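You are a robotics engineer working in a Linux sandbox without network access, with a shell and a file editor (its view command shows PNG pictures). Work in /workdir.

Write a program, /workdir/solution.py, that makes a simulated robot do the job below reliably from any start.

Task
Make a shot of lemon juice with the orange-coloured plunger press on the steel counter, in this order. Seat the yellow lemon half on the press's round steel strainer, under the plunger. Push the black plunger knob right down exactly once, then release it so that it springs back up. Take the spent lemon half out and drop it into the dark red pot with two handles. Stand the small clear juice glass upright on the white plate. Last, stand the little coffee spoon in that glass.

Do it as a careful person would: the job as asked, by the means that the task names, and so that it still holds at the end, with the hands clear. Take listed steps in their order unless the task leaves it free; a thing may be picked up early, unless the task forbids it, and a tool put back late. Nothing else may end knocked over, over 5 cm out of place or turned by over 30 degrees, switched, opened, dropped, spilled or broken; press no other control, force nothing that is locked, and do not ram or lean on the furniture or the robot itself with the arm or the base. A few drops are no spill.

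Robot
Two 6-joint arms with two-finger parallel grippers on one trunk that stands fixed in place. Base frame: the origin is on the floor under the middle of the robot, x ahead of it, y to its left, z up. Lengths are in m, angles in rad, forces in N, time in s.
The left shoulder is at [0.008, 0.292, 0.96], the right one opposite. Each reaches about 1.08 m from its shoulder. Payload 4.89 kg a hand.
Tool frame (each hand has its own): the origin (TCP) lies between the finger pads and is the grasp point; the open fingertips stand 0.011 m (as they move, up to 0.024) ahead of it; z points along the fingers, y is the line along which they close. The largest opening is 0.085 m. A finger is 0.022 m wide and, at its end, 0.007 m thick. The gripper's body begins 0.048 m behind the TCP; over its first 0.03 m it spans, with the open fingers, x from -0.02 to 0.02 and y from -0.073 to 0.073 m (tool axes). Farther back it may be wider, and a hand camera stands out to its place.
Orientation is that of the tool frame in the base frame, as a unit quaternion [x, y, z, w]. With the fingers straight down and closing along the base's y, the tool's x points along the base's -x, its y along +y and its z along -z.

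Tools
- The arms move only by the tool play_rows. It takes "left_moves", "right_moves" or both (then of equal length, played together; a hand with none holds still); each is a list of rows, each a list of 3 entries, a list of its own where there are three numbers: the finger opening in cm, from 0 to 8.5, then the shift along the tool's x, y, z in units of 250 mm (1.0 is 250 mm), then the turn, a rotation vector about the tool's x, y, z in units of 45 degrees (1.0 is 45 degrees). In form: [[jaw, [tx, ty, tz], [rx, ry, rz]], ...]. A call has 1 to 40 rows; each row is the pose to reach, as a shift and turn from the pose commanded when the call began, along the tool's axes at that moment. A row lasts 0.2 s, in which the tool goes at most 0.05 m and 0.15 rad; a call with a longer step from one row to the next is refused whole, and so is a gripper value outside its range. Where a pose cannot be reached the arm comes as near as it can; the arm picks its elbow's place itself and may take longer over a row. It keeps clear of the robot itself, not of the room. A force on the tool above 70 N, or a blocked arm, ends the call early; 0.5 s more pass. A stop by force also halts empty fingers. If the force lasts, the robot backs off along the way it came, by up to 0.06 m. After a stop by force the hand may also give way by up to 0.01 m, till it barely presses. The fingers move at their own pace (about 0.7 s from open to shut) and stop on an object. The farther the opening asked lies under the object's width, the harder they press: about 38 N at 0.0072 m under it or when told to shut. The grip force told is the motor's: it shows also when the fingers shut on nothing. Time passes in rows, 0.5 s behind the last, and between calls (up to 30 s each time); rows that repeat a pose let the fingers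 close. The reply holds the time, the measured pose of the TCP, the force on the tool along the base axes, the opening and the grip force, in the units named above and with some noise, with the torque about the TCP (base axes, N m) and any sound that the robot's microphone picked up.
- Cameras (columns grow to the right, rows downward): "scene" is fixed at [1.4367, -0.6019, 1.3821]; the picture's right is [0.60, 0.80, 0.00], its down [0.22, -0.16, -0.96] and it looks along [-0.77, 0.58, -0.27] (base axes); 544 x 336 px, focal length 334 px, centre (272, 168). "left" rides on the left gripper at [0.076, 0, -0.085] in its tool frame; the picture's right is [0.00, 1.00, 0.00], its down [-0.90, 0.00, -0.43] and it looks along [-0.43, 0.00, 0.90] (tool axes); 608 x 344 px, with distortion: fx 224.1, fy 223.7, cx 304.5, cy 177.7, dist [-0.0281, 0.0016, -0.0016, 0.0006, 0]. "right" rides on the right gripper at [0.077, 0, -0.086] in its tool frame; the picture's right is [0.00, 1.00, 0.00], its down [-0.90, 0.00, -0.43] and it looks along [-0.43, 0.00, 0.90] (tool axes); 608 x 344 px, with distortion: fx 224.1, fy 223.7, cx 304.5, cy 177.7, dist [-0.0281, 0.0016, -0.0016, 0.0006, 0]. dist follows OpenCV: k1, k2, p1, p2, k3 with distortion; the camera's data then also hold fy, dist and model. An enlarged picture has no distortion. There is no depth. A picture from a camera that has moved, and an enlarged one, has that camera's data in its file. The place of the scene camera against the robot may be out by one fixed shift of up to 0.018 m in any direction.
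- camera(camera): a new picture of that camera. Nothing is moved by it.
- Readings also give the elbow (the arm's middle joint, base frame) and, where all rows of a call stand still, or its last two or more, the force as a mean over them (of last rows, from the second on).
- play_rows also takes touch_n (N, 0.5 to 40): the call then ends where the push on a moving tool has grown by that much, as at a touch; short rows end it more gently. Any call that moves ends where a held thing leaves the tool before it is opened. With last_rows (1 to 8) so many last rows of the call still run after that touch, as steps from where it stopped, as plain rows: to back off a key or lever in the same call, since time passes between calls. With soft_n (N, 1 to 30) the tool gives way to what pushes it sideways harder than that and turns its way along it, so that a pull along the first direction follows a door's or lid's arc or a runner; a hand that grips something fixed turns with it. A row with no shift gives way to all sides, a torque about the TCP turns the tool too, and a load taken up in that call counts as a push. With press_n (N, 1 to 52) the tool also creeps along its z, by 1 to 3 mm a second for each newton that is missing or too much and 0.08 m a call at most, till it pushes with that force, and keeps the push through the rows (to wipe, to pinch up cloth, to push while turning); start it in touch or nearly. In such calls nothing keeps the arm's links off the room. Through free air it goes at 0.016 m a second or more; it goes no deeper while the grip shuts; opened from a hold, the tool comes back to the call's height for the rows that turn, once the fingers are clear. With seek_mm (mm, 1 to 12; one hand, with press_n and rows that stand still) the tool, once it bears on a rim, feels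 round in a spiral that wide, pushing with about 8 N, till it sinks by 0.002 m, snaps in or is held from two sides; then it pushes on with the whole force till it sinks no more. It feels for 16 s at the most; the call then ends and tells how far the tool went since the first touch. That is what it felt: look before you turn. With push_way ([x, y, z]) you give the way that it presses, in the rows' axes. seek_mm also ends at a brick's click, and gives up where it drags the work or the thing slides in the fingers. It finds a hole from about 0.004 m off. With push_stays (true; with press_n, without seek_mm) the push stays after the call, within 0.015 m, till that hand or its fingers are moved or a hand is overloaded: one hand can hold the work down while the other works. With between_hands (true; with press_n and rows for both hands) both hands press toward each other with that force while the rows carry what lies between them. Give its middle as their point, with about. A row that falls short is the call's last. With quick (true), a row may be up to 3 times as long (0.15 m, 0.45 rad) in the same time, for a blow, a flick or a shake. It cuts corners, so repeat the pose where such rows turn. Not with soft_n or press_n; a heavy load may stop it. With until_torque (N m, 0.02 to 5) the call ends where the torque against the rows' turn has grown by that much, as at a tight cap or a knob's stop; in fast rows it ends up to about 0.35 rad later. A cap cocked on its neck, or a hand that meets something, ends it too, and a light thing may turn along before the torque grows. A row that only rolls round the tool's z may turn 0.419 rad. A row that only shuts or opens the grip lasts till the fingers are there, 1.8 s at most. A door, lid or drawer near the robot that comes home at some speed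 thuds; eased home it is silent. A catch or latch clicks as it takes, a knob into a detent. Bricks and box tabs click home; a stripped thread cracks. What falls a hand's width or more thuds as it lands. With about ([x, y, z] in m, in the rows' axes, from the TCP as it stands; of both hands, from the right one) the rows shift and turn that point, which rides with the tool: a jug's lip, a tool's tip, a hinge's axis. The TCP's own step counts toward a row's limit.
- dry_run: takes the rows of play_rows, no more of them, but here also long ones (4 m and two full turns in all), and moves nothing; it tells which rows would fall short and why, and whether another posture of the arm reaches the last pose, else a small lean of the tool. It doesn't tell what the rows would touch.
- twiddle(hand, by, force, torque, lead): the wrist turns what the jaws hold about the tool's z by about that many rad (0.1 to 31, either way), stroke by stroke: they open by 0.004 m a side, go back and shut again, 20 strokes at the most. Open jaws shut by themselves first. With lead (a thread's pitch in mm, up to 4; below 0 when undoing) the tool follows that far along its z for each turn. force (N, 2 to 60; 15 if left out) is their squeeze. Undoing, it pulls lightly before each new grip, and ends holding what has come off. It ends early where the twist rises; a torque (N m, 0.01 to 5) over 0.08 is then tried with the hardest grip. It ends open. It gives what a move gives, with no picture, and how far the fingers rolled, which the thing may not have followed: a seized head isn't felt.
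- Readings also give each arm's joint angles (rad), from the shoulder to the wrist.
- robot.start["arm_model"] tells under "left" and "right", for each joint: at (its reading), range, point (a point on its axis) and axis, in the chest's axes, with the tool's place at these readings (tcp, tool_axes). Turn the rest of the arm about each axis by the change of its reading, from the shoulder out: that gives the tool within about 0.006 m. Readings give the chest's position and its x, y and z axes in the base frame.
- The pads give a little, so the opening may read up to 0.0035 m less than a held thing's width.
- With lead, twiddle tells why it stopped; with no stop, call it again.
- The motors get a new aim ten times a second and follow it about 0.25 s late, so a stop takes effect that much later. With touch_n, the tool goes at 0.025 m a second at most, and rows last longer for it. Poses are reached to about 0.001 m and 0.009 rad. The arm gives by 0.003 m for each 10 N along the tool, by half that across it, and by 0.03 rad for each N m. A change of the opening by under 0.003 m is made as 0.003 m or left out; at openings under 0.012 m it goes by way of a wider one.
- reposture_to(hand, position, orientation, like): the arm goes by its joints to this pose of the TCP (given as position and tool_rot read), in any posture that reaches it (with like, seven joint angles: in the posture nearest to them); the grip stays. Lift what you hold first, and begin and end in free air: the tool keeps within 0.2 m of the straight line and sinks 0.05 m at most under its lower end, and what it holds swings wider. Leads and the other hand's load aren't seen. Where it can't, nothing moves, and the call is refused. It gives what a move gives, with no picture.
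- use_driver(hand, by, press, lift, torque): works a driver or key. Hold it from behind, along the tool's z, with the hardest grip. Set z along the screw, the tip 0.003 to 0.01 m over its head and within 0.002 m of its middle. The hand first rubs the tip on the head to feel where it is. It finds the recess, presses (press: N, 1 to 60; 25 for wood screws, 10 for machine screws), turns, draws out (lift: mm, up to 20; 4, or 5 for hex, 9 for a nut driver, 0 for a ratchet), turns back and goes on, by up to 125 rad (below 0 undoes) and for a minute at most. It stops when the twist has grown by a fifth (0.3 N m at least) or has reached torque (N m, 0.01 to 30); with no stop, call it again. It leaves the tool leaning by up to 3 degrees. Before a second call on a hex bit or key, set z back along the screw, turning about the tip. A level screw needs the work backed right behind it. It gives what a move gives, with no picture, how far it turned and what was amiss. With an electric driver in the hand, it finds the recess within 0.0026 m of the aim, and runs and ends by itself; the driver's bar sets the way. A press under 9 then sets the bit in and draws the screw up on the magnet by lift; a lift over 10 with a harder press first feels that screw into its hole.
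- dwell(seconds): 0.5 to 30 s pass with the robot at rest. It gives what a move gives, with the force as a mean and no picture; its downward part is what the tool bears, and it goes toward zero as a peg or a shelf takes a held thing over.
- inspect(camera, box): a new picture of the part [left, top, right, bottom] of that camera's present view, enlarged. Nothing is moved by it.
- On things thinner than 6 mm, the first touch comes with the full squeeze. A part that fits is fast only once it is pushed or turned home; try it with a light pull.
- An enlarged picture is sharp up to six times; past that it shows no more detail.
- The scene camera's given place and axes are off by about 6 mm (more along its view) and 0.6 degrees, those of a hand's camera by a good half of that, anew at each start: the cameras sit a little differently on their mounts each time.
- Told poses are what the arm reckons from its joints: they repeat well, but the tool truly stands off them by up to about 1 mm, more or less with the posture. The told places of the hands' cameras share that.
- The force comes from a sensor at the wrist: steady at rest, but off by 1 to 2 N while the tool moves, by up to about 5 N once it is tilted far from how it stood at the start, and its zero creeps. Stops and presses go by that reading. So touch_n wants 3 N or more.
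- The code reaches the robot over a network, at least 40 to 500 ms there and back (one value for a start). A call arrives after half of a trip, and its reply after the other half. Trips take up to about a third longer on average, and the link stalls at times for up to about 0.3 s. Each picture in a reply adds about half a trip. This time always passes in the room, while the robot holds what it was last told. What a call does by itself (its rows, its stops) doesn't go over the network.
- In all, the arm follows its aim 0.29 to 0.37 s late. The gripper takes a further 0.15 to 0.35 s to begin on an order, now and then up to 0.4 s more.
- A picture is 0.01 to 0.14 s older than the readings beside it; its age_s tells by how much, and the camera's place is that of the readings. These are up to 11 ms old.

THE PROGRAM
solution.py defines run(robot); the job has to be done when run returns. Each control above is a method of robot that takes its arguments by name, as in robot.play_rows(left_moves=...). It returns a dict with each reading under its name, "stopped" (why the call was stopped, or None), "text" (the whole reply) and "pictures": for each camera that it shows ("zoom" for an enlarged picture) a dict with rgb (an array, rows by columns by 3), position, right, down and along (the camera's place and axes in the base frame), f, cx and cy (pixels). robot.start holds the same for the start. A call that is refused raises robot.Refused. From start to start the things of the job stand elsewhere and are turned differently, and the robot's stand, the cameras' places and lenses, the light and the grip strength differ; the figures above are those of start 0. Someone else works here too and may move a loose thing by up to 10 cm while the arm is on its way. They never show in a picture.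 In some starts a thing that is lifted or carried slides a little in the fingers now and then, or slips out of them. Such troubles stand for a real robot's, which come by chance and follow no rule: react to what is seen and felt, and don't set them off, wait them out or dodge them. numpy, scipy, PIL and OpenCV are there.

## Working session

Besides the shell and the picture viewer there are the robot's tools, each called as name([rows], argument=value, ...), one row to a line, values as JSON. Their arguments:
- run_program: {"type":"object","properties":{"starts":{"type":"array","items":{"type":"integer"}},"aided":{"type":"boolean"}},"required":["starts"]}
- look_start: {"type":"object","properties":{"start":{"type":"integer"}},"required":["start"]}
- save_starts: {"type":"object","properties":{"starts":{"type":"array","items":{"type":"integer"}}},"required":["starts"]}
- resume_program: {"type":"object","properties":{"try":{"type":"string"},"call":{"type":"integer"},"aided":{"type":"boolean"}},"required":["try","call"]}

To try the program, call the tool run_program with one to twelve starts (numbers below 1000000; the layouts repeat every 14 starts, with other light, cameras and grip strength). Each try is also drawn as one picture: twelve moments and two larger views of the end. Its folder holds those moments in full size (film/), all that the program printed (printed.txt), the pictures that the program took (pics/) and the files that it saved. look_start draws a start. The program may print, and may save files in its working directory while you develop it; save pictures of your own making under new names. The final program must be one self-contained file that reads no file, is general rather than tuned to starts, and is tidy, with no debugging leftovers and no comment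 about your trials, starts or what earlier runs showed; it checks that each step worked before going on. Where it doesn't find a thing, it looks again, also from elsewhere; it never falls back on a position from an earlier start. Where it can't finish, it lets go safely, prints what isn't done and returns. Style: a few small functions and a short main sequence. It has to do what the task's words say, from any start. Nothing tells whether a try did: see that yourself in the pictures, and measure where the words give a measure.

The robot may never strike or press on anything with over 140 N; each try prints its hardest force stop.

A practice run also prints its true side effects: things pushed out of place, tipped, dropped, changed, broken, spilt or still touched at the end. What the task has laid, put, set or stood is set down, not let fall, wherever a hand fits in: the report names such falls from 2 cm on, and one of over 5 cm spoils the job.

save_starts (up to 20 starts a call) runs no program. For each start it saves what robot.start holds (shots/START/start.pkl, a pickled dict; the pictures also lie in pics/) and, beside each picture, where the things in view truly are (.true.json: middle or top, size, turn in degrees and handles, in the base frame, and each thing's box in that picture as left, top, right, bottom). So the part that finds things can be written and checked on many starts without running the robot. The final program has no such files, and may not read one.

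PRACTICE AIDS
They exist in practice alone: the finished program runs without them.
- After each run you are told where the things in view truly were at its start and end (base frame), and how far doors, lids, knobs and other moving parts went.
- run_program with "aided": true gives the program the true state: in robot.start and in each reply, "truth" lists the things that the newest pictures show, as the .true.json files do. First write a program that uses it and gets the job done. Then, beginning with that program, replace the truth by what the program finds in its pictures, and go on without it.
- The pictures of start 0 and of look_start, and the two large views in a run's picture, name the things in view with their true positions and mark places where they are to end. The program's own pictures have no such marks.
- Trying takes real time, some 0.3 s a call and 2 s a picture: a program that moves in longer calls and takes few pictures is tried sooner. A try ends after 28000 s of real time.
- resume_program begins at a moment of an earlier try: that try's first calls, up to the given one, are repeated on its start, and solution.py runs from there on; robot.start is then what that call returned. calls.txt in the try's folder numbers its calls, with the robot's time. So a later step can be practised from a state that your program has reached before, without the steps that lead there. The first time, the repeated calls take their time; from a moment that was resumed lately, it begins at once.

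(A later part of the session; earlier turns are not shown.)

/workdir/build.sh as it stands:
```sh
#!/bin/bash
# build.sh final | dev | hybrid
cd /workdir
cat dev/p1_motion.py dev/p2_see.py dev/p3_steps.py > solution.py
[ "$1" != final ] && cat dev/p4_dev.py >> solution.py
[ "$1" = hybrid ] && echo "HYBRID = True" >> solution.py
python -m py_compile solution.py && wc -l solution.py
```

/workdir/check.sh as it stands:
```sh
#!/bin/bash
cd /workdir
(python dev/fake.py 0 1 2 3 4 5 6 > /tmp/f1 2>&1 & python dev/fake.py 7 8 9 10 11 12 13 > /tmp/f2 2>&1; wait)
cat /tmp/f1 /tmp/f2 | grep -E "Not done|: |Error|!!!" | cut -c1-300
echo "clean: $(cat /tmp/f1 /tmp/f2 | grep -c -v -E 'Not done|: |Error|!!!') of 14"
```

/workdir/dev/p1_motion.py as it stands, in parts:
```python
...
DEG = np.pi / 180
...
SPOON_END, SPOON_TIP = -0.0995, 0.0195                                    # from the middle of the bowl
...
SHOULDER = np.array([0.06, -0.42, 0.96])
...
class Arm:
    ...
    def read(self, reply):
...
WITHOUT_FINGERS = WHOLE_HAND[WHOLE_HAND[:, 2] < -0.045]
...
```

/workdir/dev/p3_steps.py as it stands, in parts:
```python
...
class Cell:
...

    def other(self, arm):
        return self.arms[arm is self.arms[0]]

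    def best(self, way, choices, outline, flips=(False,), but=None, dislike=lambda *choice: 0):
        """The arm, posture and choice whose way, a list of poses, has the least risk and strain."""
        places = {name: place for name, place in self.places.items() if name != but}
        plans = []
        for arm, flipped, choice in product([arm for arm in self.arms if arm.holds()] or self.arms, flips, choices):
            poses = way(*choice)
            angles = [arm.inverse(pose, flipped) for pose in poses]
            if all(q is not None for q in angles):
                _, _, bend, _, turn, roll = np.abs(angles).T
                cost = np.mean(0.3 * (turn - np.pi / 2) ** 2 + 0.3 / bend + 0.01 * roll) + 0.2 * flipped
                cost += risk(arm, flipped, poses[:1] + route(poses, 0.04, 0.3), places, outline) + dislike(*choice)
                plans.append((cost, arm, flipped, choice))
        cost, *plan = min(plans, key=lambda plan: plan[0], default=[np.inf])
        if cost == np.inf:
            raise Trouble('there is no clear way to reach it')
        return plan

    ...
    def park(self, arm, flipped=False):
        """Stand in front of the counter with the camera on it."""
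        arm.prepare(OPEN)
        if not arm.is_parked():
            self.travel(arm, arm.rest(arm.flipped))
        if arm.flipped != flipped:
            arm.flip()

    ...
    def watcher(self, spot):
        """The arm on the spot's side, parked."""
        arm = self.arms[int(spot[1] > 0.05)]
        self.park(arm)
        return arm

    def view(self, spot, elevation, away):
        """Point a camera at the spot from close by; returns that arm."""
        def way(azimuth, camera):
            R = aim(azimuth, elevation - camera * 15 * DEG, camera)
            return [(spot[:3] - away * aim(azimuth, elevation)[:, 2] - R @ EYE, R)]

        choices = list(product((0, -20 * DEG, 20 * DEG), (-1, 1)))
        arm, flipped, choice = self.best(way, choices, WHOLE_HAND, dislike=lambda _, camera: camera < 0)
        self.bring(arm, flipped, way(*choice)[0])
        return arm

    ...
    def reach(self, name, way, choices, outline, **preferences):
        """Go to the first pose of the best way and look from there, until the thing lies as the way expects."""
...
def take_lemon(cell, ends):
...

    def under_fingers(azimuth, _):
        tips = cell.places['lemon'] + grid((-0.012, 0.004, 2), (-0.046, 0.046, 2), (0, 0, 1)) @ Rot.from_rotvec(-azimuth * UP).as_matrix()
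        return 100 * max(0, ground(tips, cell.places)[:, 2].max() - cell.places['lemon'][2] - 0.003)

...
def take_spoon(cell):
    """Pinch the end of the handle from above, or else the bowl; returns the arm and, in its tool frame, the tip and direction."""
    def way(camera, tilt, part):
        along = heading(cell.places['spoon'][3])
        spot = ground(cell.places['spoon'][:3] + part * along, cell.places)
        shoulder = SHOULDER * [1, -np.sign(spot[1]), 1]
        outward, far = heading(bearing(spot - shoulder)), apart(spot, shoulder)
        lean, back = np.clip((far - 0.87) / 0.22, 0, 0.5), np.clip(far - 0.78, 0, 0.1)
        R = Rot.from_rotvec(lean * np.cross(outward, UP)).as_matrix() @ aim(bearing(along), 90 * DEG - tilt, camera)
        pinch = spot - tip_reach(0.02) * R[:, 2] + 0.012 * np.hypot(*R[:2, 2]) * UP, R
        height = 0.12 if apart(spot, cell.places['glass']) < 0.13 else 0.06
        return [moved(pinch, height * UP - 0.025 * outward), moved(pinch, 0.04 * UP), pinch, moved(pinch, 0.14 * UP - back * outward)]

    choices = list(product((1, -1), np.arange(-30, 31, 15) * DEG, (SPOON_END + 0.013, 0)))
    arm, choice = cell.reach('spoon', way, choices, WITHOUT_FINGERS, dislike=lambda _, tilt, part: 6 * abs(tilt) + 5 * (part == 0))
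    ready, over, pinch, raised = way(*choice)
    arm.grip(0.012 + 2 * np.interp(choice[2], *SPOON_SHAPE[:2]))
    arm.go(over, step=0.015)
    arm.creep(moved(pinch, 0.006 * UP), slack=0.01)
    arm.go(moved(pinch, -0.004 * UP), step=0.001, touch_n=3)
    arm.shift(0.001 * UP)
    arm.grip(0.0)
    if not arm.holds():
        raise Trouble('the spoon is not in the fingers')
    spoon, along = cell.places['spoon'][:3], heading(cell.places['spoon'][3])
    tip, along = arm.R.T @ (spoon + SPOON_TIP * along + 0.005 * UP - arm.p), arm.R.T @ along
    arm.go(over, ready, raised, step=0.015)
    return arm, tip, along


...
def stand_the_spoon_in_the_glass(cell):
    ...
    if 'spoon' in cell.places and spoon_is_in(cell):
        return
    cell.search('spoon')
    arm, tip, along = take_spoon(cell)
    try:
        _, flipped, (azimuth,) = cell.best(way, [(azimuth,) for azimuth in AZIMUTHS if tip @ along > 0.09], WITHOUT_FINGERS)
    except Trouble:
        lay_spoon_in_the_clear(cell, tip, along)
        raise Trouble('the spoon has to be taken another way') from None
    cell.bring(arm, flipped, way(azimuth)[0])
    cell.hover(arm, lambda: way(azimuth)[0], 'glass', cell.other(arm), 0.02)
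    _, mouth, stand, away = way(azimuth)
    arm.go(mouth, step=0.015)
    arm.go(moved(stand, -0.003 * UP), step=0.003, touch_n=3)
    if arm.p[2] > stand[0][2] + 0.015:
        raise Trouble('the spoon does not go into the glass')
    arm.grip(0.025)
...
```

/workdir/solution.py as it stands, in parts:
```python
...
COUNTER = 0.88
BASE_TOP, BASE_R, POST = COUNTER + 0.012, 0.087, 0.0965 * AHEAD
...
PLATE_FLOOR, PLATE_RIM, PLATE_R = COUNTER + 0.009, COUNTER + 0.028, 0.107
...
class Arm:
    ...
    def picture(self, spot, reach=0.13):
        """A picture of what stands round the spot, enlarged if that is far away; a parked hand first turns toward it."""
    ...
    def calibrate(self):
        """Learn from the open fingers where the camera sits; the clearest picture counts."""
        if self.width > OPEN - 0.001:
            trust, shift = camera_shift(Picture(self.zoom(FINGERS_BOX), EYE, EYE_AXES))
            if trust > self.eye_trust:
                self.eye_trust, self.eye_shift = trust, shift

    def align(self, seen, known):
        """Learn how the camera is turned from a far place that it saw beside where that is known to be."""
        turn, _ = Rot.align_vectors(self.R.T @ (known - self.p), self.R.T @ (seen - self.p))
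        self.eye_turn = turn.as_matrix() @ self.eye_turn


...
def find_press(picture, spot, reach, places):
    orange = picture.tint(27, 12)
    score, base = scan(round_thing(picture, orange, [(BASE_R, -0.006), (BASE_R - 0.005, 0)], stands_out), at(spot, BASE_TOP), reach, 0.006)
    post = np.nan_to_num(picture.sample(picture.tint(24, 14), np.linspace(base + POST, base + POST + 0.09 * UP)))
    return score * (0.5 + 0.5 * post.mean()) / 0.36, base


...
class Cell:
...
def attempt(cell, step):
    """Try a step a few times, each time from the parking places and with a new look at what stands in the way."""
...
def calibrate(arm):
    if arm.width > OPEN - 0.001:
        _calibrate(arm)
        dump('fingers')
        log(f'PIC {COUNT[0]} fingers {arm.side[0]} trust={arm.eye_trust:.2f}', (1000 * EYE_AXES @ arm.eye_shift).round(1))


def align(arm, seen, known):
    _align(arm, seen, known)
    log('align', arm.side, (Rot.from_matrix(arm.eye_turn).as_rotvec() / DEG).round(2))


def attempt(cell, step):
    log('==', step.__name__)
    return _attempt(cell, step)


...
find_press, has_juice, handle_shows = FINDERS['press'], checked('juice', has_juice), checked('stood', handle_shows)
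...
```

```bash
cd /workdir && python - <<'E'
import re
p='dev/p3_steps.py'; s=open(p).read()
s=s.replace("dislike=lambda *choice: 0):","dislike=lambda arm, *choice: 0):")
s=s.replace("places, outline) + dislike(*choice)","places, outline) + dislike(arm, *choice)")
s=s.replace("dislike=lambda _, camera: camera < 0)","dislike=lambda arm, azimuth, camera: camera < 0)")
s=s.replace("def under_fingers(azimuth, _):","def under_fingers(arm, azimuth, last):")
s=s.replace('''    def other(self, arm):
        return self.arms[arm is self.arms[0]]
''','''    def other(self, arm):
        return self.arms[arm is self.arms[0]]

    def nearer(self, spot):
        return self.arms[int(spot[1] > 0.05)]
''')
s=s.replace('''        arm = self.arms[int(spot[1] > 0.05)]
        self.park(arm)
        return arm
''','''        self.park(self.nearer(spot))
        return self.nearer(spot)
''')
s=s.replace('''        shoulder = SHOULDER * [1, -np.sign(spot[1]), 1]
''','''        shoulder = SHOULDER * cell.nearer(cell.places['glass']).mirror
''')
s=s.replace('''    choices = list(product((1, -1), np.arange(-30, 31, 15) * DEG, (SPOON_END + 0.013, 0)))
    arm, choice = cell.reach('spoon', way, choices, WITHOUT_FINGERS, dislike=lambda _, tilt, part: 6 * abs(tilt) + 5 * (part == 0))
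''','''    def awkward(arm, camera, tilt, part):
        return 6 * abs(tilt) + 5 * (part == 0) + 2 * (arm is not cell.nearer(cell.places['glass']))

    choices = list(product((1, -1), np.arange(-30, 31, 15) * DEG, (SPOON_END + 0.013, 0)))
    arm, choice = cell.reach('spoon', way, choices, WITHOUT_FINGERS, dislike=awkward)
''')
open(p,'w').write(s)
E
(python dev/fake_spoon.py 1 40 > /tmp/s1 2>&1 & python dev/fake_spoon.py 2 40 > /tmp/s2 2>&1; wait); cut -c1-330 /tmp/s1 /tmp/s2 | sed 's/the spoon in the glass: //g; s/the spoon has to be taken another way/AGAIN/g'; ./check.sh
```

```text
6 {'along': -212, 'across': 58, 'press': 412, 'yaw': 162} ok ['right False [57 0 -5] gaps 0.036 0.046', 'right False [-57] gaps 0.037 0.082', ' AGAIN', 'right False [57 0 -5] gaps 0.04 0.076', 'right False [-10] gaps 0.019 0.074']
5 {'along': 0, 'across': -35, 'press': 205, 'yaw': -132} ok ['right False [57 0 0] gaps 0.019 0.132', 'right False [-57] gaps 0.04 0.077', ' AGAIN', 'right False [57 0 -5] gaps 0.042 0.078', 'right False [0] gaps 0.019 0.084']
9 {'along': -39, 'across': 67, 'press': 277, 'yaw': -177} ok ['right False [ 57 -15 0] gaps 0.018 0.14', 'right False [-57] gaps 0.047 0.104', ' AGAIN', 'right False [57 0 -5] gaps 0.019 0.078', 'right False [10] gaps 0.019 0.024']
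7 {'along': -16, 'across': -71, 'press': 186, 'yaw': 121} ok ['right False [57 0 0] gaps 0.013 0.05', 'right False [-57] gaps 0.031 0.077', ' AGAIN', 'right False [57 0 -5] gaps 0.042 0.078', 'right False [0] gaps 0.018 0.108']
13 {'along': 18, 'across': 66, 'press': 256, 'yaw': 110} ok ['right False [-57 -30 -5] gaps 0.008 0.117', 'right False [-57] gaps 0.039 0.09', ' AGAIN', 'right False [57 0 -5] gaps 0.049 0.097', 'right False [10] gaps 0.018 0.047']
3 {'along': 38, 'across': -83, 'press': 252, 'yaw': 32} ok ['right False [-57 0 0] gaps 0.012 0.046', 'right False [57] gaps 0.039 0.072', ' AGAIN', 'right False [-57 0 -5] gaps 0.042 0.078', 'right False [-20] gaps 0.019 0.04']
10 {'along': -47, 'across': -49, 'press': 156, 'yaw': -109} ok ['right False [ 57 -15 0] gaps 0.011 0.128', 'right False [-57] gaps 0.047 0.107', ' AGAIN', 'right False [57 0 -5] gaps 0.042 0.078', 'right False [10] gaps 0.019 0.024']
4 {'along': 1, 'across': 94, 'press': 305, 'yaw': 71} ok ['right False [-57 -30 -5] gaps -0.001 0.085', 'right False [-57] gaps 0.039 0.06', ' AGAIN', 'right False [57 0 -5] gaps 0.046 0.09', 'right False [20] gaps 0.017 0.048']
9 {'along': -24, 'across': -81, 'press': 196, 'yaw': -67} ok ['right False [-57 0 0] gaps 0.014 0.09', 'right False [-57] gaps 0.041 0.077', ' AGAIN', 'right False [57 0 -5] gaps 0.019 0.078', 'right False [10] gaps 0.019 0.024']
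12 {'along': -7, 'across': -158, 'press': 218, 'yaw': 105} ok ['right False [-57 0 0] gaps 0.005 0.028', 'right False [-57] gaps 0.039 0.073', ' AGAIN', 'right False [57 0 -5] gaps 0.05 0.097', 'right False [10] gaps 0.018 0.061']
8 {'along': -103, 'across': -64, 'press': 174, 'yaw': 150} FAILED [' there is no clear way to reach it', ' there is no clear way to reach it', ' there is no clear way to reach it', ' there is no clear way to reach it', ' the spoon in 
10 {'along': -7, 'across': -89, 'press': 201, 'yaw': -97} ok ['right False [57 0 0] gaps 0.032 0.122', 'right False [-57] gaps 0.041 0.077', ' AGAIN', 'right False [57 0 -5] gaps 0.042 0.078', 'right False [10] gaps 0.019 0.024']
8 {'along': -167, 'across': -70, 'press': 140, 'yaw': -108} FAILED ['right False [57 0 -5] gaps 0.031 0.088', ' there is no clear way to reach it', 'right False [57 0 -5] gaps 0.031 0.088', ' there is no clear way to reach it', 'right False [57 0 -5] gaps 0.031 0.088']
failed 2 of 40
4 {'along': -19, 'across': -34, 'press': 253, 'yaw': 168} ok ['right False [-57 0 0] gaps 0.01 0.118', 'right False [-57] gaps 0.041 0.077', ' AGAIN', 'right False [57 0 -5] gaps 0.046 0.09', 'right False [20] gaps 0.018 0.048']
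9 {'along': -5, 'across': 73, 'press': 270, 'yaw': -144} ok ['right False [57 0 0] gaps 0.029 0.066', 'right False [-57] gaps 0.041 0.077', ' AGAIN', 'right False [57 0 -5] gaps 0.019 0.078', 'right False [10] gaps 0.019 0.024']
5 {'along': 21, 'across': -34, 'press': 208, 'yaw': 42} ok ['right False [-57 -30 -5] gaps 0.01 0.015', 'right False [-57] gaps 0.039 0.093', ' AGAIN', 'right False [57 0 -5] gaps 0.042 0.078', 'right False [0] gaps 0.019 0.084']
0 {'along': -18, 'across': 47, 'press': 270, 'yaw': -162} ok ['right False [-57 0 0] gaps 0.015 0.124', 'right False [-57] gaps 0.041 0.077', ' AGAIN', 'right False [57 0 -5] gaps 0.042 0.078', 'right False [10] gaps 0.019 0.106']
9 {'along': -99, 'across': -67, 'press': 163, 'yaw': -157} FAILED [' there is no clear way to reach it', ' there is no clear way to reach it', ' there is no clear way to reach it', ' there is no clear way to reach it', ' the spoon in 
13 {'along': -183, 'across': -48, 'press': 119, 'yaw': -161} ok ['right False [57 0 0] gaps 0.003 0.083', 'right False [-57] gaps 0.031 0.103', ' AGAIN', 'right False [57 0 -5] gaps 0.048 0.096', 'right False [10] gaps 0.018 0.046']
12 {'along': -190, 'across': 44, 'press': 205, 'yaw': -149} ok ['right False [-57 0 -5] gaps 0.024 0.014', 'right False [-57] gaps 0.037 0.072', ' AGAIN', 'right False [57 0 -5] gaps 0.05 0.098', 'right False [10] gaps 0.018 0.062']
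1 {'along': -7, 'across': -108, 'press': 262, 'yaw': 77} FAILED [' there is no clear way to reach it', ' there is no clear way to reach it', ' there is no clear way to reach it', ' there is no clear way to reach it', ' the spoon in th
1 {'along': -45, 'across': -72, 'press': 118, 'yaw': -149} ok ['right False [ 57 -15 0] gaps 0.011 0.134', 'right False [-57] gaps 0.047 0.104', ' AGAIN', 'right False [57 0 -5] gaps 0.042 0.078', 'right False [10] gaps 0.019 0.024']
6 {'along': -161, 'across': -130, 'press': 149, 'yaw': -175} ok ['right False [57 0 -5] gaps 0.014 0.054', 'right False [-57] gaps 0.038 0.077', ' AGAIN', 'right False [57 0 -5] gaps 0.042 0.078', 'right False [-10] gaps 0.019 0.074']
9 {'along': -2, 'across': 44, 'press': 226, 'yaw': 141} ok ['right False [57 0 0] gaps 0.021 0.069', 'right False [-57] gaps 0.041 0.077', ' AGAIN', 'right False [57 0 -5] gaps 0.019 0.078', 'right False [10] gaps 0.019 0.024']
3 {'along': -4, 'across': 52, 'press': 216, 'yaw': 84} ok ['right False [-57 0 0] gaps 0.02 0.038', 'right False [-57] gaps 0.041 0.077', ' AGAIN', 'right False [57 0 -5] gaps 0.042 0.078', 'right False [10] gaps 0.019 0.04']
failed 2 of 40
clean: 14 of 14
```

```bash
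cd /workdir && ls runs | tail -22; ls runs/025_start74 | head -8; tail -12 runs/025_start74/calls.txt | cut -c1-200; sed -n 222,232p runs/025_start74/calls.txt | cut -c1-200; grep -E "PIC|plan|==" runs/025_start74/log.txt | tail -40 | cut -c1-170
```

```text
024_start64
024_start65
024_start72
024_start73
025_start66
025_start67
025_start68
025_start69
025_start70
025_start71
025_start74
025_start75
025_start76
025_start78
025_start79
025_start86
026_start76
027_start76
028_start76
029_start76
030_start76
031_start76
001_fingers.pkl
002_fingers.pkl
003_press.pkl
004_press.pkl
005_press.pkl
006_press.pkl
007_plate.pkl
008_plate.pkl
250 452.8 s inspect
251 455.7 s play_rows
252 455.8 s inspect
253 456.0 s inspect
254 459.8 s inspect
255 462.6 s play_rows
256 462.7 s inspect
257 462.9 s inspect
258 464.5 s inspect
259 467.3 s play_rows
260 467.4 s inspect
261 467.6 s inspect
222 408.6 s play_rows
223 411.1 s play_rows
224 416.2 s play_rows
225 421.4 s play_rows
226 423.5 s play_rows
227 424.4 s play_rows
228 425.9 s play_rows
229 426.0 s inspect
230 426.2 s inspect
231 426.5 s inspect
232 427.7 s inspect
PIC 59 glass l rng=0.24 score=2.60 at=[0.83  0.189 0.892] err=[ 2.1 -0.6  0. ]  
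PIC 60 glass l rng=0.21 score=1.83 at=[0.83  0.19  0.892] err=[2.4 0.5 0. ]  
PIC 61 plate r rng=0.68 score=1.51 at=[ 0.726 -0.09   0.88 ] err=[-2.9 -8.7  0. ]  
PIC 62 glass l rng=0.22 score=2.98 at=[ 0.73  -0.078  0.889] err=[-1.8 -0.9  0. ]  
== stand_the_spoon_in_the_glass
PIC 63 plate r rng=0.68 score=1.90 at=[ 0.728 -0.088  0.88 ] err=[-1.1 -6.7  0. ]  
PIC 64 pot l rng=0.62 score=2.34 at=[0.766 0.506 0.88 ] err=[-5.2 -1.2  0. ]  
PIC 65 glass r rng=0.68 score=2.84 at=[ 0.725 -0.086  0.889] err=[-7.4 -9.3  0. ]  
PIC 66 spoon r rng=0.65 score=1.31 at=[ 0.809 -0.275  0.88   0.559] err=[-0.8 -0.2  0. ]  
PIC 67 spoon r rng=0.73 score=0.67 at=[ 0.745 -0.003  0.901  1.077] err=  
PIC 68 spoon l rng=0.69 score=0.53 at=[0.693 0.047 0.88  0.634] err=  
PIC 69 spoon l rng=0.64 score=0.66 at=[ 0.769  0.564  0.88  -1.286] err=  
plan right False [-57] gaps 0.036 0.175
PIC 70 fingers r trust=0.51 [ 0.5 -0.1  3.3]
PIC 71 spoon r rng=0.25 score=1.51 at=[ 0.809 -0.274  0.88   0.564] err=[-0.7  1.1  0. ]  
plan right False [0] gaps 0.018 0.059
PIC 72 plate r rng=0.68 score=1.88 at=[ 0.728 -0.088  0.88 ] err=[-1.1 -7.5  0. ]  
PIC 73 pot l rng=0.62 score=2.34 at=[0.767 0.503 0.88 ] err=[-3.9 -4.4  0. ]  
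PIC 74 glass r rng=0.68 score=2.51 at=[ 0.725 -0.085  0.889] err=[-6.8 -8.   0. ]  
PIC 75 stood r 0.21991062371365327
PIC 76 stood l 0.2620210979675322
PIC 77 spoon r rng=0.66 score=1.04 at=[ 0.756 -0.124  0.889 -1.792] err=[-3.2 -4.6  0. ]  
PIC 78 plate r rng=0.68 score=1.87 at=[ 0.728 -0.088  0.88 ] err=[-1.1 -7.5  0. ]  
PIC 79 pot l rng=0.62 score=2.34 at=[0.767 0.505 0.88 ] err=[-4.  -2.4  0. ]  
PIC 80 glass r rng=0.67 score=2.46 at=[ 0.724 -0.087  0.889] err=[ -8.3 -10.2   0. ]  
PIC 81 stood r 0.23103229170991502
PIC 82 stood l 0.2606803221831717
PIC 83 spoon r rng=0.67 score=1.20 at=[ 0.758 -0.122  0.889 -1.774] err=[-1.4 -3.1  0. ]  
PIC 84 plate r rng=0.68 score=1.84 at=[ 0.728 -0.088  0.88 ] err=[-1.1 -7.5  0. ]  
PIC 85 pot l rng=0.62 score=2.34 at=[0.767 0.505 0.88 ] err=[-4.  -1.7  0. ]  
PIC 86 glass r rng=0.67 score=2.50 at=[ 0.724 -0.087  0.889] err=[ -8.1 -10.    0. ]  
PIC 87 stood r 0.22681704167585853
PIC 88 stood l 0.24421177459932042
PIC 89 spoon r rng=0.67 score=1.17 at=[ 0.758 -0.121  0.889 -1.786] err=[-1.9 -1.9  0. ]  
PIC 90 plate r rng=0.68 score=1.86 at=[ 0.728 -0.088  0.88 ] err=[-1.1 -7.5  0. ]  
PIC 91 pot l rng=0.62 score=2.34 at=[0.767 0.504 0.88 ] err=[-4.  -3.2  0. ]  
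PIC 92 glass r rng=0.67 score=2.46 at=[ 0.725 -0.086  0.889] err=[-7.4 -9.3  0. ]  
PIC 93 stood r 0.2316383394713986
PIC 94 stood l 0.26385282483504935
PIC 95 spoon r rng=0.67 score=1.20 at=[ 0.758 -0.121  0.889 -1.786] err=[-1.9 -2.2  0. ]  
```

```bash
cd /workdir && cat > dev/exp_spoon.py <<'E'


def run(robot):
    cell = Cell(robot); cell.pushed = True
    cell.places.update(press=np.array([0.83, 0.19, BASE_TOP]), pot=np.array([0.767, 0.505, COUNTER]), plate=np.array([0.728, -0.088, COUNTER]),
                       glass=np.array([0.730, -0.078, PLATE_FLOOR]), spoon=np.array([0.809, -0.274, COUNTER, 0.56]))
    for arm in cell.arms:
        cell.park(arm); arm.calibrate()
        score, seen = find_press(arm.picture(cell.places['press']), cell.places['press'], 0.04, cell.places)
        arm.align(seen, cell.places['press'])
    print(attempt(cell, stand_the_spoon_in_the_glass))
    print(''.join(l[:130] + '\n' for l in open('log.txt') if not l.startswith('  t=') and 'pot' not in l and 'plate' not in l))
E
./build.sh dev && cat dev/exp_spoon.py >> solution.py && python -m py_compile solution.py
```

```text
1136 solution.py
```

resume_program(try="025_start74", call=228, aided=true)

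```text
start 74: the program ran to its end; ended at 719 s after 143 calls; force stops 1, the hardest at 86 N; side effects: none; picture: runs/032_start74/film.png
truly, at the start (base frame, m): lemon half middle [0.711, -0.045, 0.902], turned 117.0 degrees; citrus press strainer top [0.83, 0.19, 1.034], turned 90.0 degrees; citrus press plunger middle [0.83, 0.19, 1.193], slid to -0.0 (shut 0.0, open 0.086); enamel pot middle [0.771, 0.507, 0.94], turned -55.0 degrees; small glass middle [0.787, 0.182, 0.942], turned -18.0 degrees; serving platter middle [0.729, -0.081, 0.894], turned 117.0 degrees; coffee spoon middle [0.776, -0.296, 0.885], turned 32.0 degrees
truly, at the end (base frame, m): lemon half middle [0.802, 0.526, 0.898], turned 157.0 degrees; citrus press strainer top [0.83, 0.19, 1.034], turned 90.0 degrees; citrus press plunger middle [0.83, 0.19, 1.193], slid to -0.0 (shut 0.0, open 0.086); enamel pot middle [0.771, 0.507, 0.94], turned -55.0 degrees; small glass middle [0.725, -0.064, 0.939], turned -109.0 degrees; serving platter middle [0.74, -0.078, 0.894], turned 112.0 degrees; coffee spoon middle [0.779, -0.081, 0.894], turned -108.0 degrees
truly, parts that move: citrus press plunger slides from 0 (shut) to 86 (open) mm: -0 at the start, -0 to 74.8 on the way, -0 at the end; napkin drawer slides from 0 (shut) to 400 (open) mm: 0 at the start, 0 to 0 on the way, 0 at the end; dish cupboard left door turns from 0 (shut) to 105 (open) degrees: 0 at the start, 0 to 0 on the way, 0 at the end; roll drawer slides from 0 (shut) to 400 (open) mm: 0 at the start, 0 to 0 on the way, 0 at the end; toaster browning dial turns from 0 (shut) to 250 (open) degrees: 100 at the start, 100 to 100 on the way, 100 at the end; toaster lever slides from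 0 (shut) to 76 (open) mm: -0 at the start, -0 to -0 on the way, -0 at the end; heat lamp switch turns from -30 (shut) to 30 (open) degrees: -30 at the start, -30 to -30 on the way, -30 at the end
right [-0.05  0.67 -0.12]

PIC 3 fingers l trust=0.44 [-0.4 -2.  -3.9]

PIC 4 press l rng=0.69 score=1.95 at=[0.831 0.188 0.892] err=[ 0.7 -2.   0. ]  

align left [-0.13  0.11 -0.03]

== stand_the_spoon_in_the_glass

PIC 7 glass r rng=0.68 score=2.33 at=[ 0.724 -0.086  0.889] err=[-7.6 -8.6  0. ]  

PIC 8 stood r 0.199358733135503

PIC 9 stood l 0.19692601937809523

PIC 10 spoon r rng=0.66 score=1.12 at=[ 0.756 -0.124  0.889 -1.786] err=[-4. -5.  0.]  

plan right False [57 15 -5] gaps 0.013 0.07

PIC 11 fingers r trust=0.55 [0.5 0.1 3.2]

PIC 12 spoon r rng=0.25 score=1.31 at=[ 0.759 -0.12   0.889 -1.78 ] err=[-0.9 -1.1  0. ]  

PIC 15 glass r rng=0.68 score=2.56 at=[ 0.717 -0.076  0.889] err=[-5.9 -7.6  0. ]  

PIC 16 stood r 0.3608419306157885

PIC 17 stood l 0.24357569018285843

PIC 18 spoon r rng=0.67 score=1.28 at=[ 0.758 -0.123  0.889 -1.78 ] err=[-2.  -3.8  0. ]  

plan right False [57 15 -5] gaps 0.016 0.065

PIC 19 fingers r trust=0.55 [0.5 0.1 3.2]

PIC 20 spoon r rng=0.25 score=1.34 at=[ 0.76  -0.119  0.889 -1.653] err=[0.5 0.2 0. ]  

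PIC 23 glass r rng=0.68 score=2.62 at=[ 0.712 -0.072  0.889] err=[-6.4 -7.6  0. ]  

PIC 24 stood r 0.09642163420188407

PIC 25 stood l 0.49368549008195045

PIC 26 spoon r rng=0.67 score=1.31 at=[ 0.758 -0.124  0.889 -1.792] err=[-2.  -5.4  0. ]  

plan right False [57 15 -5] gaps 0.01 0.066

PIC 27 fingers r trust=0.56 [0.5 0.1 3.2]

PIC 28 spoon r rng=0.25 score=1.49 at=[ 0.76  -0.119  0.889 -1.769] err=[0.3 0.  0. ]  

PIC 31 glass r rng=0.67 score=2.75 at=[ 0.704 -0.075  0.889] err=[-5.  -7.5  0. ]  

PIC 32 stood r 0.2518272431896527

PIC 33 stood l 0.16835732911375365

PIC 34 spoon r rng=0.67 score=1.28 at=[ 0.758 -0.124  0.889 -1.786] err=[-1.  -3.9  0. ]  

plan right False [57 15 -5] gaps 0.015 0.064

PIC 35 fingers r trust=0.56 [0.5 0.1 3.2]

PIC 36 spoon r rng=0.25 score=1.54 at=[ 0.761 -0.118  0.889 -1.763] err=[1.9 2.  0. ]  

PIC 39 glass r rng=0.68 score=2.64 at=[ 0.709 -0.073  0.889] err=[-6.5 -9.5  0. ]  

PIC 40 stood r 0.11657583285212073

PIC 41 stood l 0.25795777602927705

PIC 42 spoon r rng=0.67 score=1.29 at=[ 0.761 -0.126  0.889 -1.845] err=[-2.1 -6.9  0. ]  

plan right False [57 15 -5] gaps 0.016 0.063

PIC 43 fingers r trust=0.56 [0.5 0.1 3.2]

PIC 44 spoon r rng=0.25 score=1.54 at=[ 0.765 -0.119  0.889 -1.809] err=[2.2 0.  0. ]  

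PIC 47 glass r rng=0.68 score=2.66 at=[ 0.718 -0.073  0.889] err=[-7.  -8.5  0. ]  

PIC 48 stood r 0.4555117920522205

PIC 49 stood l 0.6239792993711433
```

```bash
cd /workdir && head -8 runs/032_start74/printed.txt | cut -c1-200; grep -n "" runs/032_start74/log.txt | sed -n 14,62p | cut -c1-220
```

```text
stand the spoon in the glass: something is in the way
stand the spoon in the glass: stopped in row 3 (right hand): the held thing left the tool
stand the spoon in the glass: stopped in row 6 (right hand): the held thing left the tool
stand the spoon in the glass: stopped in row 3 (right hand): the force on the tool passed its limit at 86 N (the readings are from after the stop)
stand the spoon in the glass: the spoon is not in the fingers
stand the spoon in the glass: the spoon is not in the fingers
True
PIC 1 fingers r trust=0.35 [ 0.6 -0.   3.2]
14:  t=435.6 l p=[0.4692 0.4    1.3002] err=[-0.8  0.   0.2] F=[-1.3  2.3  0.2] w=0.0851 g=0.0   
15:PIC 9 stood l 0.19692601937809523
16:  t=437.3 r p=[ 0.4696 -0.3995  1.2999] err=[-0.4  0.5 -0.1] F=[ 1.6  0.9 -1.9] w=0.0851 g=0.0   
17:PIC 10 spoon r rng=0.66 score=1.12 at=[ 0.756 -0.124  0.889 -1.786] err=[-4. -5.  0.]  
18:plan right False [57 15 -5] gaps 0.013 0.07
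19:  t=444.4 r p=[ 0.6279 -0.3422  1.2682] err=[ 0.4 -0.2 -0.2] F=[ 0.7  1.  -0.9] w=0.0851 g=0.1   
20:  t=449.6 r p=[ 0.7469 -0.1484  1.1225] err=[-0.9  1.3  0.6] F=[ 1.1 -1.5  0.7] w=0.0851 g=0.0   
21:  t=452.1 r p=[ 0.7536 -0.0453  1.0348] err=[ 0.2  0.1 -0.1] F=[ 1.5 -1.8  1.1] w=0.0851 g=0.0   
22:  t=453.0 r p=[ 0.7535 -0.0457  1.0351] err=[ 0.1 -0.3  0.2] F=[ 1.4 -1.9  1.1] w=0.0851 g=0.1   
23:PIC 11 fingers r trust=0.55 [0.5 0.1 3.2]
24:PIC 12 spoon r rng=0.25 score=1.31 at=[ 0.759 -0.12   0.889 -1.78 ] err=[-0.9 -1.1  0. ]  
25:  t=457.7 r p=[ 0.7535 -0.0458  1.0352] err=[ 0.  -0.1  0.1] F=[ 1.4 -2.2  0.5] w=0.0224 g=0.0   
26:  t=459.6 r p=[ 0.7741 -0.0266  0.9714] err=[-3.9  3.  15.7] F=[-3.7  6.6 32.5] w=0.0353 g=13.0   
27:  t=460.7 r p=[ 0.7748 -0.0271  0.9722] err=[-3.2  2.5 50.5] F=[-0.5 -1.   5.3] w=0.0353 g=11.3 {'touch_n': 6} stopped in row 3 (right hand): the force on the tool changed by as much as was asked; the  
28:  t=462.6 r p=[ 0.7582 -0.0446  1.0196] err=[ 0.6 -1.5 -2.4] F=[ 0.6 -1.8  0.7] w=0.0353 g=8.4   
29:  t=464.9 r p=[ 0.7583 -0.0445  1.0196] err=[0.1 0.1 0. ] F=[ 0.4 -1.9  0.8] w=0.0851 g=0.1   
30:  t=467.5 r p=[ 0.7602 -0.0339  1.0637] err=[0.2 0.1 0.5] F=[ 0.  -1.9  0.2] w=0.0851 g=0.0 {'touch_n': 10}  
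31:  t=472.7 r p=[ 0.7168 -0.2548  1.2351] err=[ 0.3 -0.  -0.2] F=[ 0.5  0.1 -0.6] w=0.0851 g=0.1   
32:  t=477.9 r p=[ 0.5682 -0.3811  1.3115] err=[ 0.3 -0.6 -0.4] F=[ 1.4  0.5 -1.8] w=0.0851 g=0.0   
33:  t=481.6 r p=[ 0.4703 -0.4001  1.2997] err=[ 0.3 -0.1 -0.3] F=[ 1.6  0.9 -1.4] w=0.0851 g=0.0   
34:  t=482.5 r p=[ 0.4696 -0.4006  1.2997] err=[-0.4 -0.6 -0.3] F=[ 1.4  0.9 -1.6] w=0.0851 g=0.2   
35:  t=484.2 r p=[ 0.4704 -0.3996  1.3004] err=[0.4 0.4 0.4] F=[ 1.4  2.6 -2. ] w=0.0851 g=0.1   
36:PIC 13 plate r rng=0.68 score=1.89 at=[ 0.728 -0.087  0.88 ] err=[-0.9 -6.2  0. ]  
37:  t=487.1 l p=[0.4705 0.4    1.2994] err=[ 0.5  0.  -0.6] F=[-0.4  2.  -0.3] w=0.0851 g=0.0   
38:PIC 14 pot l rng=0.62 score=2.34 at=[0.767 0.506 0.88 ] err=[-4.1 -0.6  0. ]  
39:PIC 15 glass r rng=0.68 score=2.56 at=[ 0.717 -0.076  0.889] err=[-5.9 -7.6  0. ]  
40:PIC 16 stood r 0.3608419306157885
41:  t=490.9 l p=[0.4699 0.4    1.3   ] err=[-0.1  0.   0. ] F=[-1.   2.2 -0.1] w=0.0851 g=0.0   
42:PIC 17 stood l 0.24357569018285843
43:PIC 18 spoon r rng=0.67 score=1.28 at=[ 0.758 -0.123  0.889 -1.78 ] err=[-2.  -3.8  0. ]  
44:plan right False [57 15 -5] gaps 0.016 0.065
45:  t=498.5 r p=[ 0.6273 -0.3435  1.2498] err=[-0.3 -0.1 -0. ] F=[ 1.1  0.7 -0.5] w=0.0851 g=0.0   
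46:  t=503.6 r p=[ 0.7498 -0.1333  1.0987] err=[-0.8 -0.8 -1.2] F=[ 0.1 -1.1  0.6] w=0.0851 g=0.0   
47:  t=505.7 r p=[ 0.7554 -0.0409  1.0361] err=[-0.6  0.5  0.4] F=[ 0.  -1.9  1. ] w=0.0851 g=0.0   
48:  t=506.6 r p=[ 0.7558 -0.0417  1.0364] err=[-0.2 -0.3  0.7] F=[ 0.2 -2.1  1.4] w=0.0851 g=0.1   
49:PIC 19 fingers r trust=0.55 [0.5 0.1 3.2]
50:PIC 20 spoon r rng=0.25 score=1.34 at=[ 0.76  -0.119  0.889 -1.653] err=[0.5 0.2 0. ]  
51:  t=511.6 r p=[ 0.7557 -0.0418  1.0363] err=[-0.1 -0.1 -0.1] F=[ 0.6 -2.   0.8] w=0.022 g=0.0   
52:  t=514.1 r p=[ 0.7645 -0.0216  0.9733] err=[-3.2  5.1 18.4] F=[-2.3  8.9 37.3] w=0.0353 g=13.5   
53:  t=515.2 r p=[ 0.7649 -0.0198  0.9732] err=[-2.8  6.9 52.3] F=[ 0.4 -0.7  3.8] w=0.0353 g=12.8 {'touch_n': 6} stopped in row 3 (right hand): the held thing left the tool; the commanded pose is now the 
54:  t=516.8 r p=[ 0.7597 -0.0382  1.0088] err=[  2.    1.1 -13.9] F=[ 0.2 -1.7  1. ] w=0.0353 g=8.7  stopped in row 6 (right hand): the held thing left the tool; the commanded pose is now the 
55:  t=519.7 r p=[ 0.7575 -0.0393  1.0224] err=[-0.2 -0.  -0.3] F=[ 0.3 -1.7  0.8] w=0.0357 g=10.6   
56:  t=522.0 r p=[ 0.7575 -0.0394  1.0225] err=[ 0.  -0.1  0.1] F=[ 0.3 -1.7  0.6] w=0.0851 g=0.0   
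57:  t=524.3 r p=[ 0.7592 -0.03    1.0612] err=[ 0.   0.3 -0.1] F=[ 0.1 -1.9  0.7] w=0.0851 g=0.0 {'touch_n': 10}  
58:  t=529.6 r p=[ 0.7181 -0.2522  1.2324] err=[1.2 0.4 0.3] F=[ 0.3 -0.5 -0.4] w=0.0851 g=0.1   
59:  t=534.7 r p=[ 0.5679 -0.38    1.3111] err=[-0.5 -0.1  0.1] F=[ 0.5  1.  -0.9] w=0.0851 g=0.1   
60:  t=538.4 r p=[ 0.4698 -0.3994  1.2999] err=[-0.2  0.6 -0.1] F=[ 1.1  0.7 -0.5] w=0.0851 g=0.2   
61:  t=539.4 r p=[ 0.4702 -0.4002  1.3   ] err=[ 0.2 -0.2  0. ] F=[ 0.6  1.4 -1.1] w=0.0851 g=0.0   
62:  t=541.2 r p=[ 0.4701 -0.4003  1.3002] err=[ 0.1 -0.3  0.2] F=[ 1.   2.1 -2. ] w=0.0851 g=0.0   
```

View /workdir/runs/032_start74/film.png

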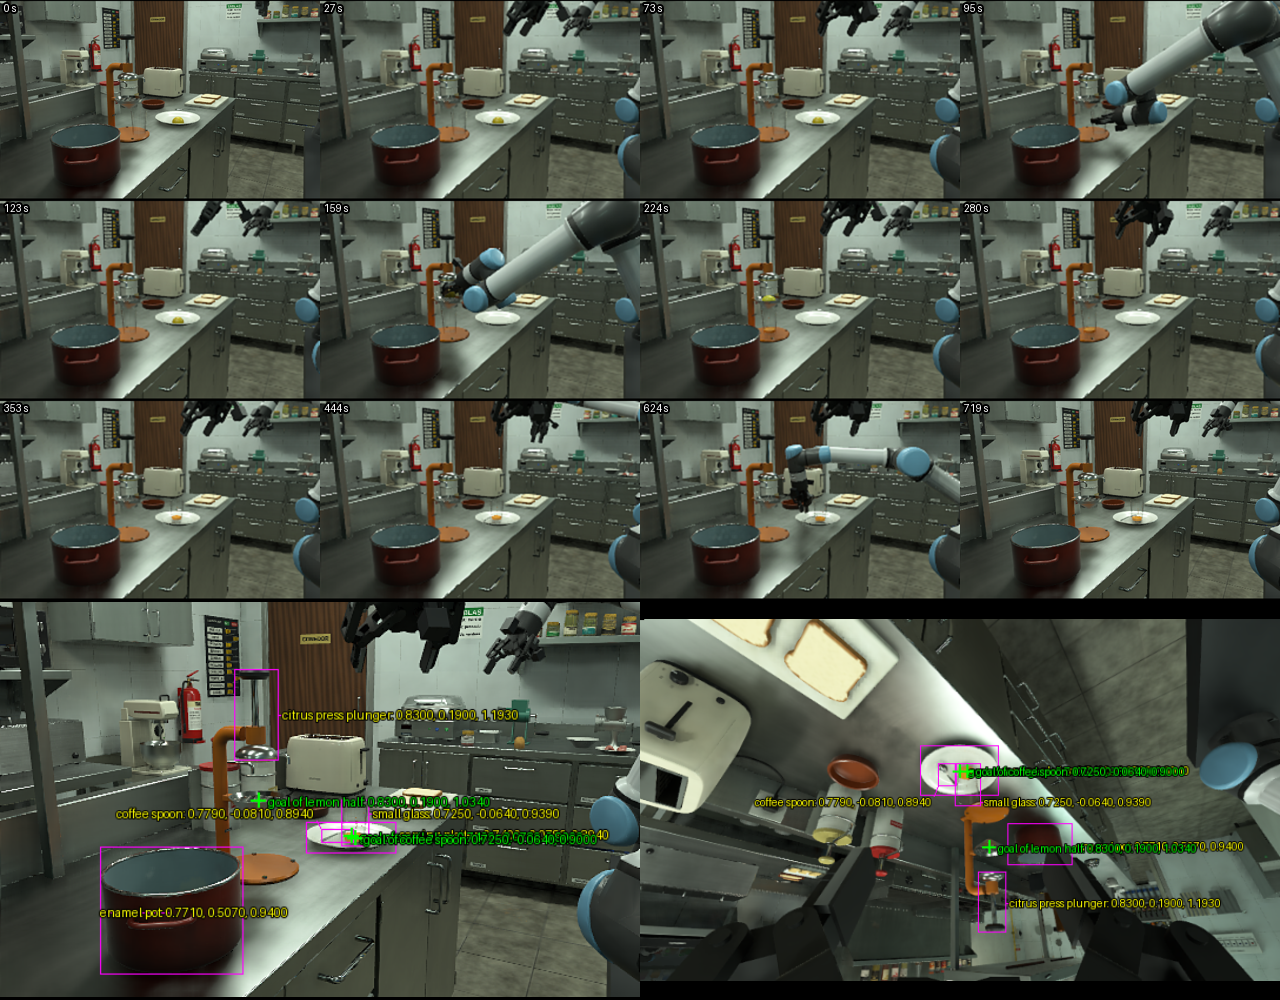

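```bash
cd /workdir && ls runs/032_start74/film; grep -n "" runs/032_start74/log.txt | grep -E "F=\[[^]]*[0-9][0-9]\.[0-9]|stopped|plan" | cut -c1-200 | tail -22; cat dev/show.py; python dev/show.py 3 runs/032_start74/012*.pkl runs/032_start74/048*.pkl runs/032_start74/049*.pkl
```

```text
00_0s.png
01_27s.png
02_73s.png
03_95s.png
04_123s.png
05_159s.png
06_224s.png
07_280s.png
08_353s.png
09_444s.png
10_624s.png
11_719s.png
18:plan right False [57 15 -5] gaps 0.013 0.07
26:  t=459.6 r p=[ 0.7741 -0.0266  0.9714] err=[-3.9  3.  15.7] F=[-3.7  6.6 32.5] w=0.0353 g=13.0   
27:  t=460.7 r p=[ 0.7748 -0.0271  0.9722] err=[-3.2  2.5 50.5] F=[-0.5 -1.   5.3] w=0.0353 g=11.3 {'touch_n': 6} stopped in row 3 (right hand): the force on the tool changed by as much as was asked; 
44:plan right False [57 15 -5] gaps 0.016 0.065
52:  t=514.1 r p=[ 0.7645 -0.0216  0.9733] err=[-3.2  5.1 18.4] F=[-2.3  8.9 37.3] w=0.0353 g=13.5   
53:  t=515.2 r p=[ 0.7649 -0.0198  0.9732] err=[-2.8  6.9 52.3] F=[ 0.4 -0.7  3.8] w=0.0353 g=12.8 {'touch_n': 6} stopped in row 3 (right hand): the held thing left the tool; the commanded pose is now
54:  t=516.8 r p=[ 0.7597 -0.0382  1.0088] err=[  2.    1.1 -13.9] F=[ 0.2 -1.7  1. ] w=0.0353 g=8.7  stopped in row 6 (right hand): the held thing left the tool; the commanded pose is now the 
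71:plan right False [57 15 -5] gaps 0.01 0.066
79:  t=570.4 r p=[ 0.7745 -0.0235  0.9871] err=[-3.7  4.8 30.8] F=[ 5.1 13.5 58.9] w=0.0276 g=25.7   
80:  t=571.4 r p=[ 0.7761 -0.0238  0.9871] err=[-2.1  4.5 64.8] F=[ 1.7 -1.   4.4] w=0.0276 g=23.6 {'touch_n': 6} stopped in row 3 (right hand): the force on the tool passed its limit at 86 N (the rea
97:plan right False [57 15 -5] gaps 0.015 0.064
107:  t=628.0 r p=[ 0.7789 -0.028   0.9227] err=[ 0.6 -0.8  9.9] F=[-0.7 -2.7  1.6] w=0.0217 g=0.1 {'touch_n': 3} stopped in row 4 (right hand): the force on the tool changed by as much as was asked; 
125:plan right False [57 15 -5] gaps 0.016 0.063
135:  t=686.8 r p=[ 0.7873 -0.0286  0.9225] err=[ 0.6 -0.   7.3] F=[ 0.4 -2.2  2. ] w=0.0224 g=0.1 {'touch_n': 3} stopped in row 7 (right hand): the force on the tool changed by as much as was asked; 
"""show.py cols files: dumped pictures with the true (green) and found (red) places."""
import sys; sys.path.insert(0,'dev')
from ev import *
tiles=[]; cols=int(sys.argv[1])
for f in sys.argv[2:]:
    d,pic=picture_of(f); im=np.ascontiguousarray(d['pic']['rgb'][...,::-1]); n=d['label'] if d['label'] in d['P'] else 'glass'
    def draw(p,c):
        pts={'glass':np.vstack([p[:3]+0.027*AROUND[::3],p[:3]+0.033*AROUND[::3]+0.1*UP]),'lemon':p[:3]+0.029*AROUND[::3],'plate':p[:3]+0.107*AROUND+0.028*UP,'pot':p[:3]+0.1*AROUND+0.12*UP,'press':p[:3]+0.087*AROUND}.get(n)
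        if n=='spoon': pts=spoon_sides(p[None]).reshape(-1,3)[::3]
        for q in pic.pixels(pts):
            if abs(q)<3000: cv2.circle(im,(int(round(q.real)),int(round(q.imag))),1,c,-1)
    if os.environ.get('BARE') is None:
        draw(d['P'][n],(0,255,0))
        if isinstance(d.get('result'),tuple): draw(d['result'][1],(0,0,255))
    im=cv2.resize(im,(608,344)); cv2.putText(im,f[5:-4],(3,12),0,0.4,(255,0,255),1); tiles.append(im)
while len(tiles)%cols: tiles.append(tiles[0]*0)
cv2.imwrite('/tmp/a.png',np.vstack([np.hstack(tiles[i:i+cols]) for i in range(0,len(tiles),cols)]))
```

View /tmp/a.png

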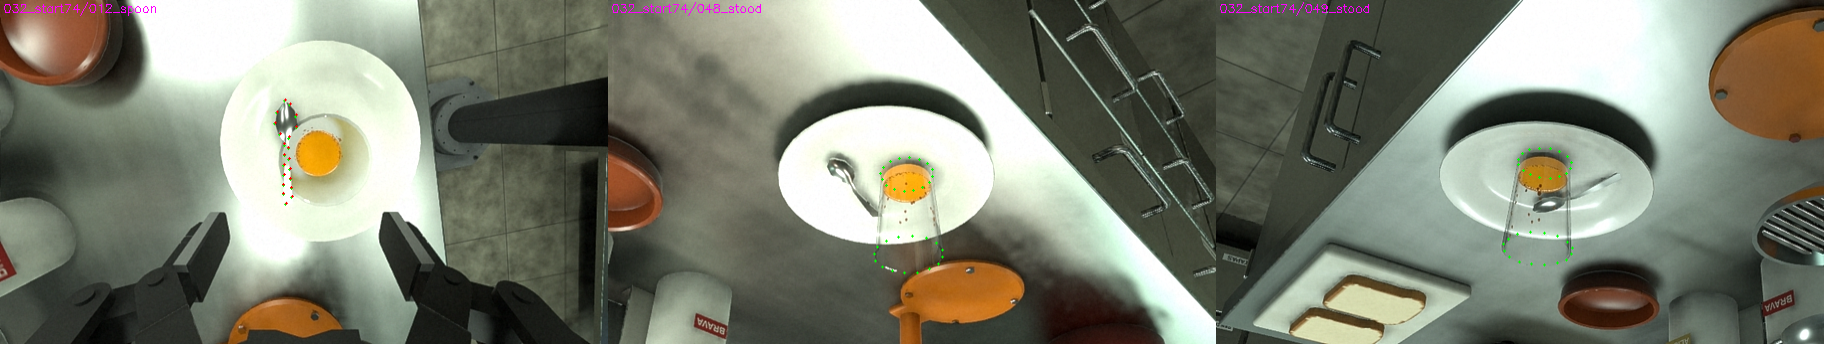

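```bash
cd /workdir && cat dev/ev.py | head -40; ls runs/*/*stood.pkl | wc -l
```

```text
"""ev.py name glob... : run a finder on dumped pictures and compare with the truth."""
import sys, os, time; sys.path.insert(0,'dev')
from ds import *
exec(open('dev/p1_motion.py').read()+open('dev/p2_see.py').read())
_m={}
def mount(f,side):
    key=os.path.dirname(f),side
    if key not in _m:
        _m[key]=EYE,EYE_AXES
        for g in sorted(glob.glob(key[0]+'/*.pkl')):
            e=load(g)
            if e['side']==side and e['width']>.084 and (e['pic']['f']<260 or e['label']=='fingers'):
                _m[key]=EYE+camera_shift(Picture(e['pic'],EYE,EYE_AXES))[1],EYE_AXES; break
    return _m[key]
def picture_of(f):
    d=load(f)
    return d,Picture(d['pic'],*(d['mount'] if 'mount' in d else mount(f,d['side'])))
if __name__=='__main__':
    name=sys.argv[1]; rng=np.random.default_rng(0)
    for f in sys.argv[2:]:
        d,pic=picture_of(f); P=d['P']; t=P[name]
        uv=pic.pixels(t[:3]); vis=0<uv.real<608 and 0<uv.imag<346
        if not vis: continue
        spot=at(t[:3]+rng.uniform(-.06,.06,3),COUNTER); t0=time.time()
        s,p=FINDERS[name](pic,spot,0.13,P)
        e=(p-t)[:3]*1000
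        print(f[5:],d['side'][0],'rng %.2f'%np.linalg.norm(pic.eye-t[:3]),'score %.2f'%s,'err',e.round(1),*(['yaw %.0f'%(((p[3]-t[3])/DEG+180)%360-180)] if name=='spoon' else []),'%.1fs'%(time.time()-t0),'  <<<<' if np.linalg.norm(e)>12 else '')
109
```

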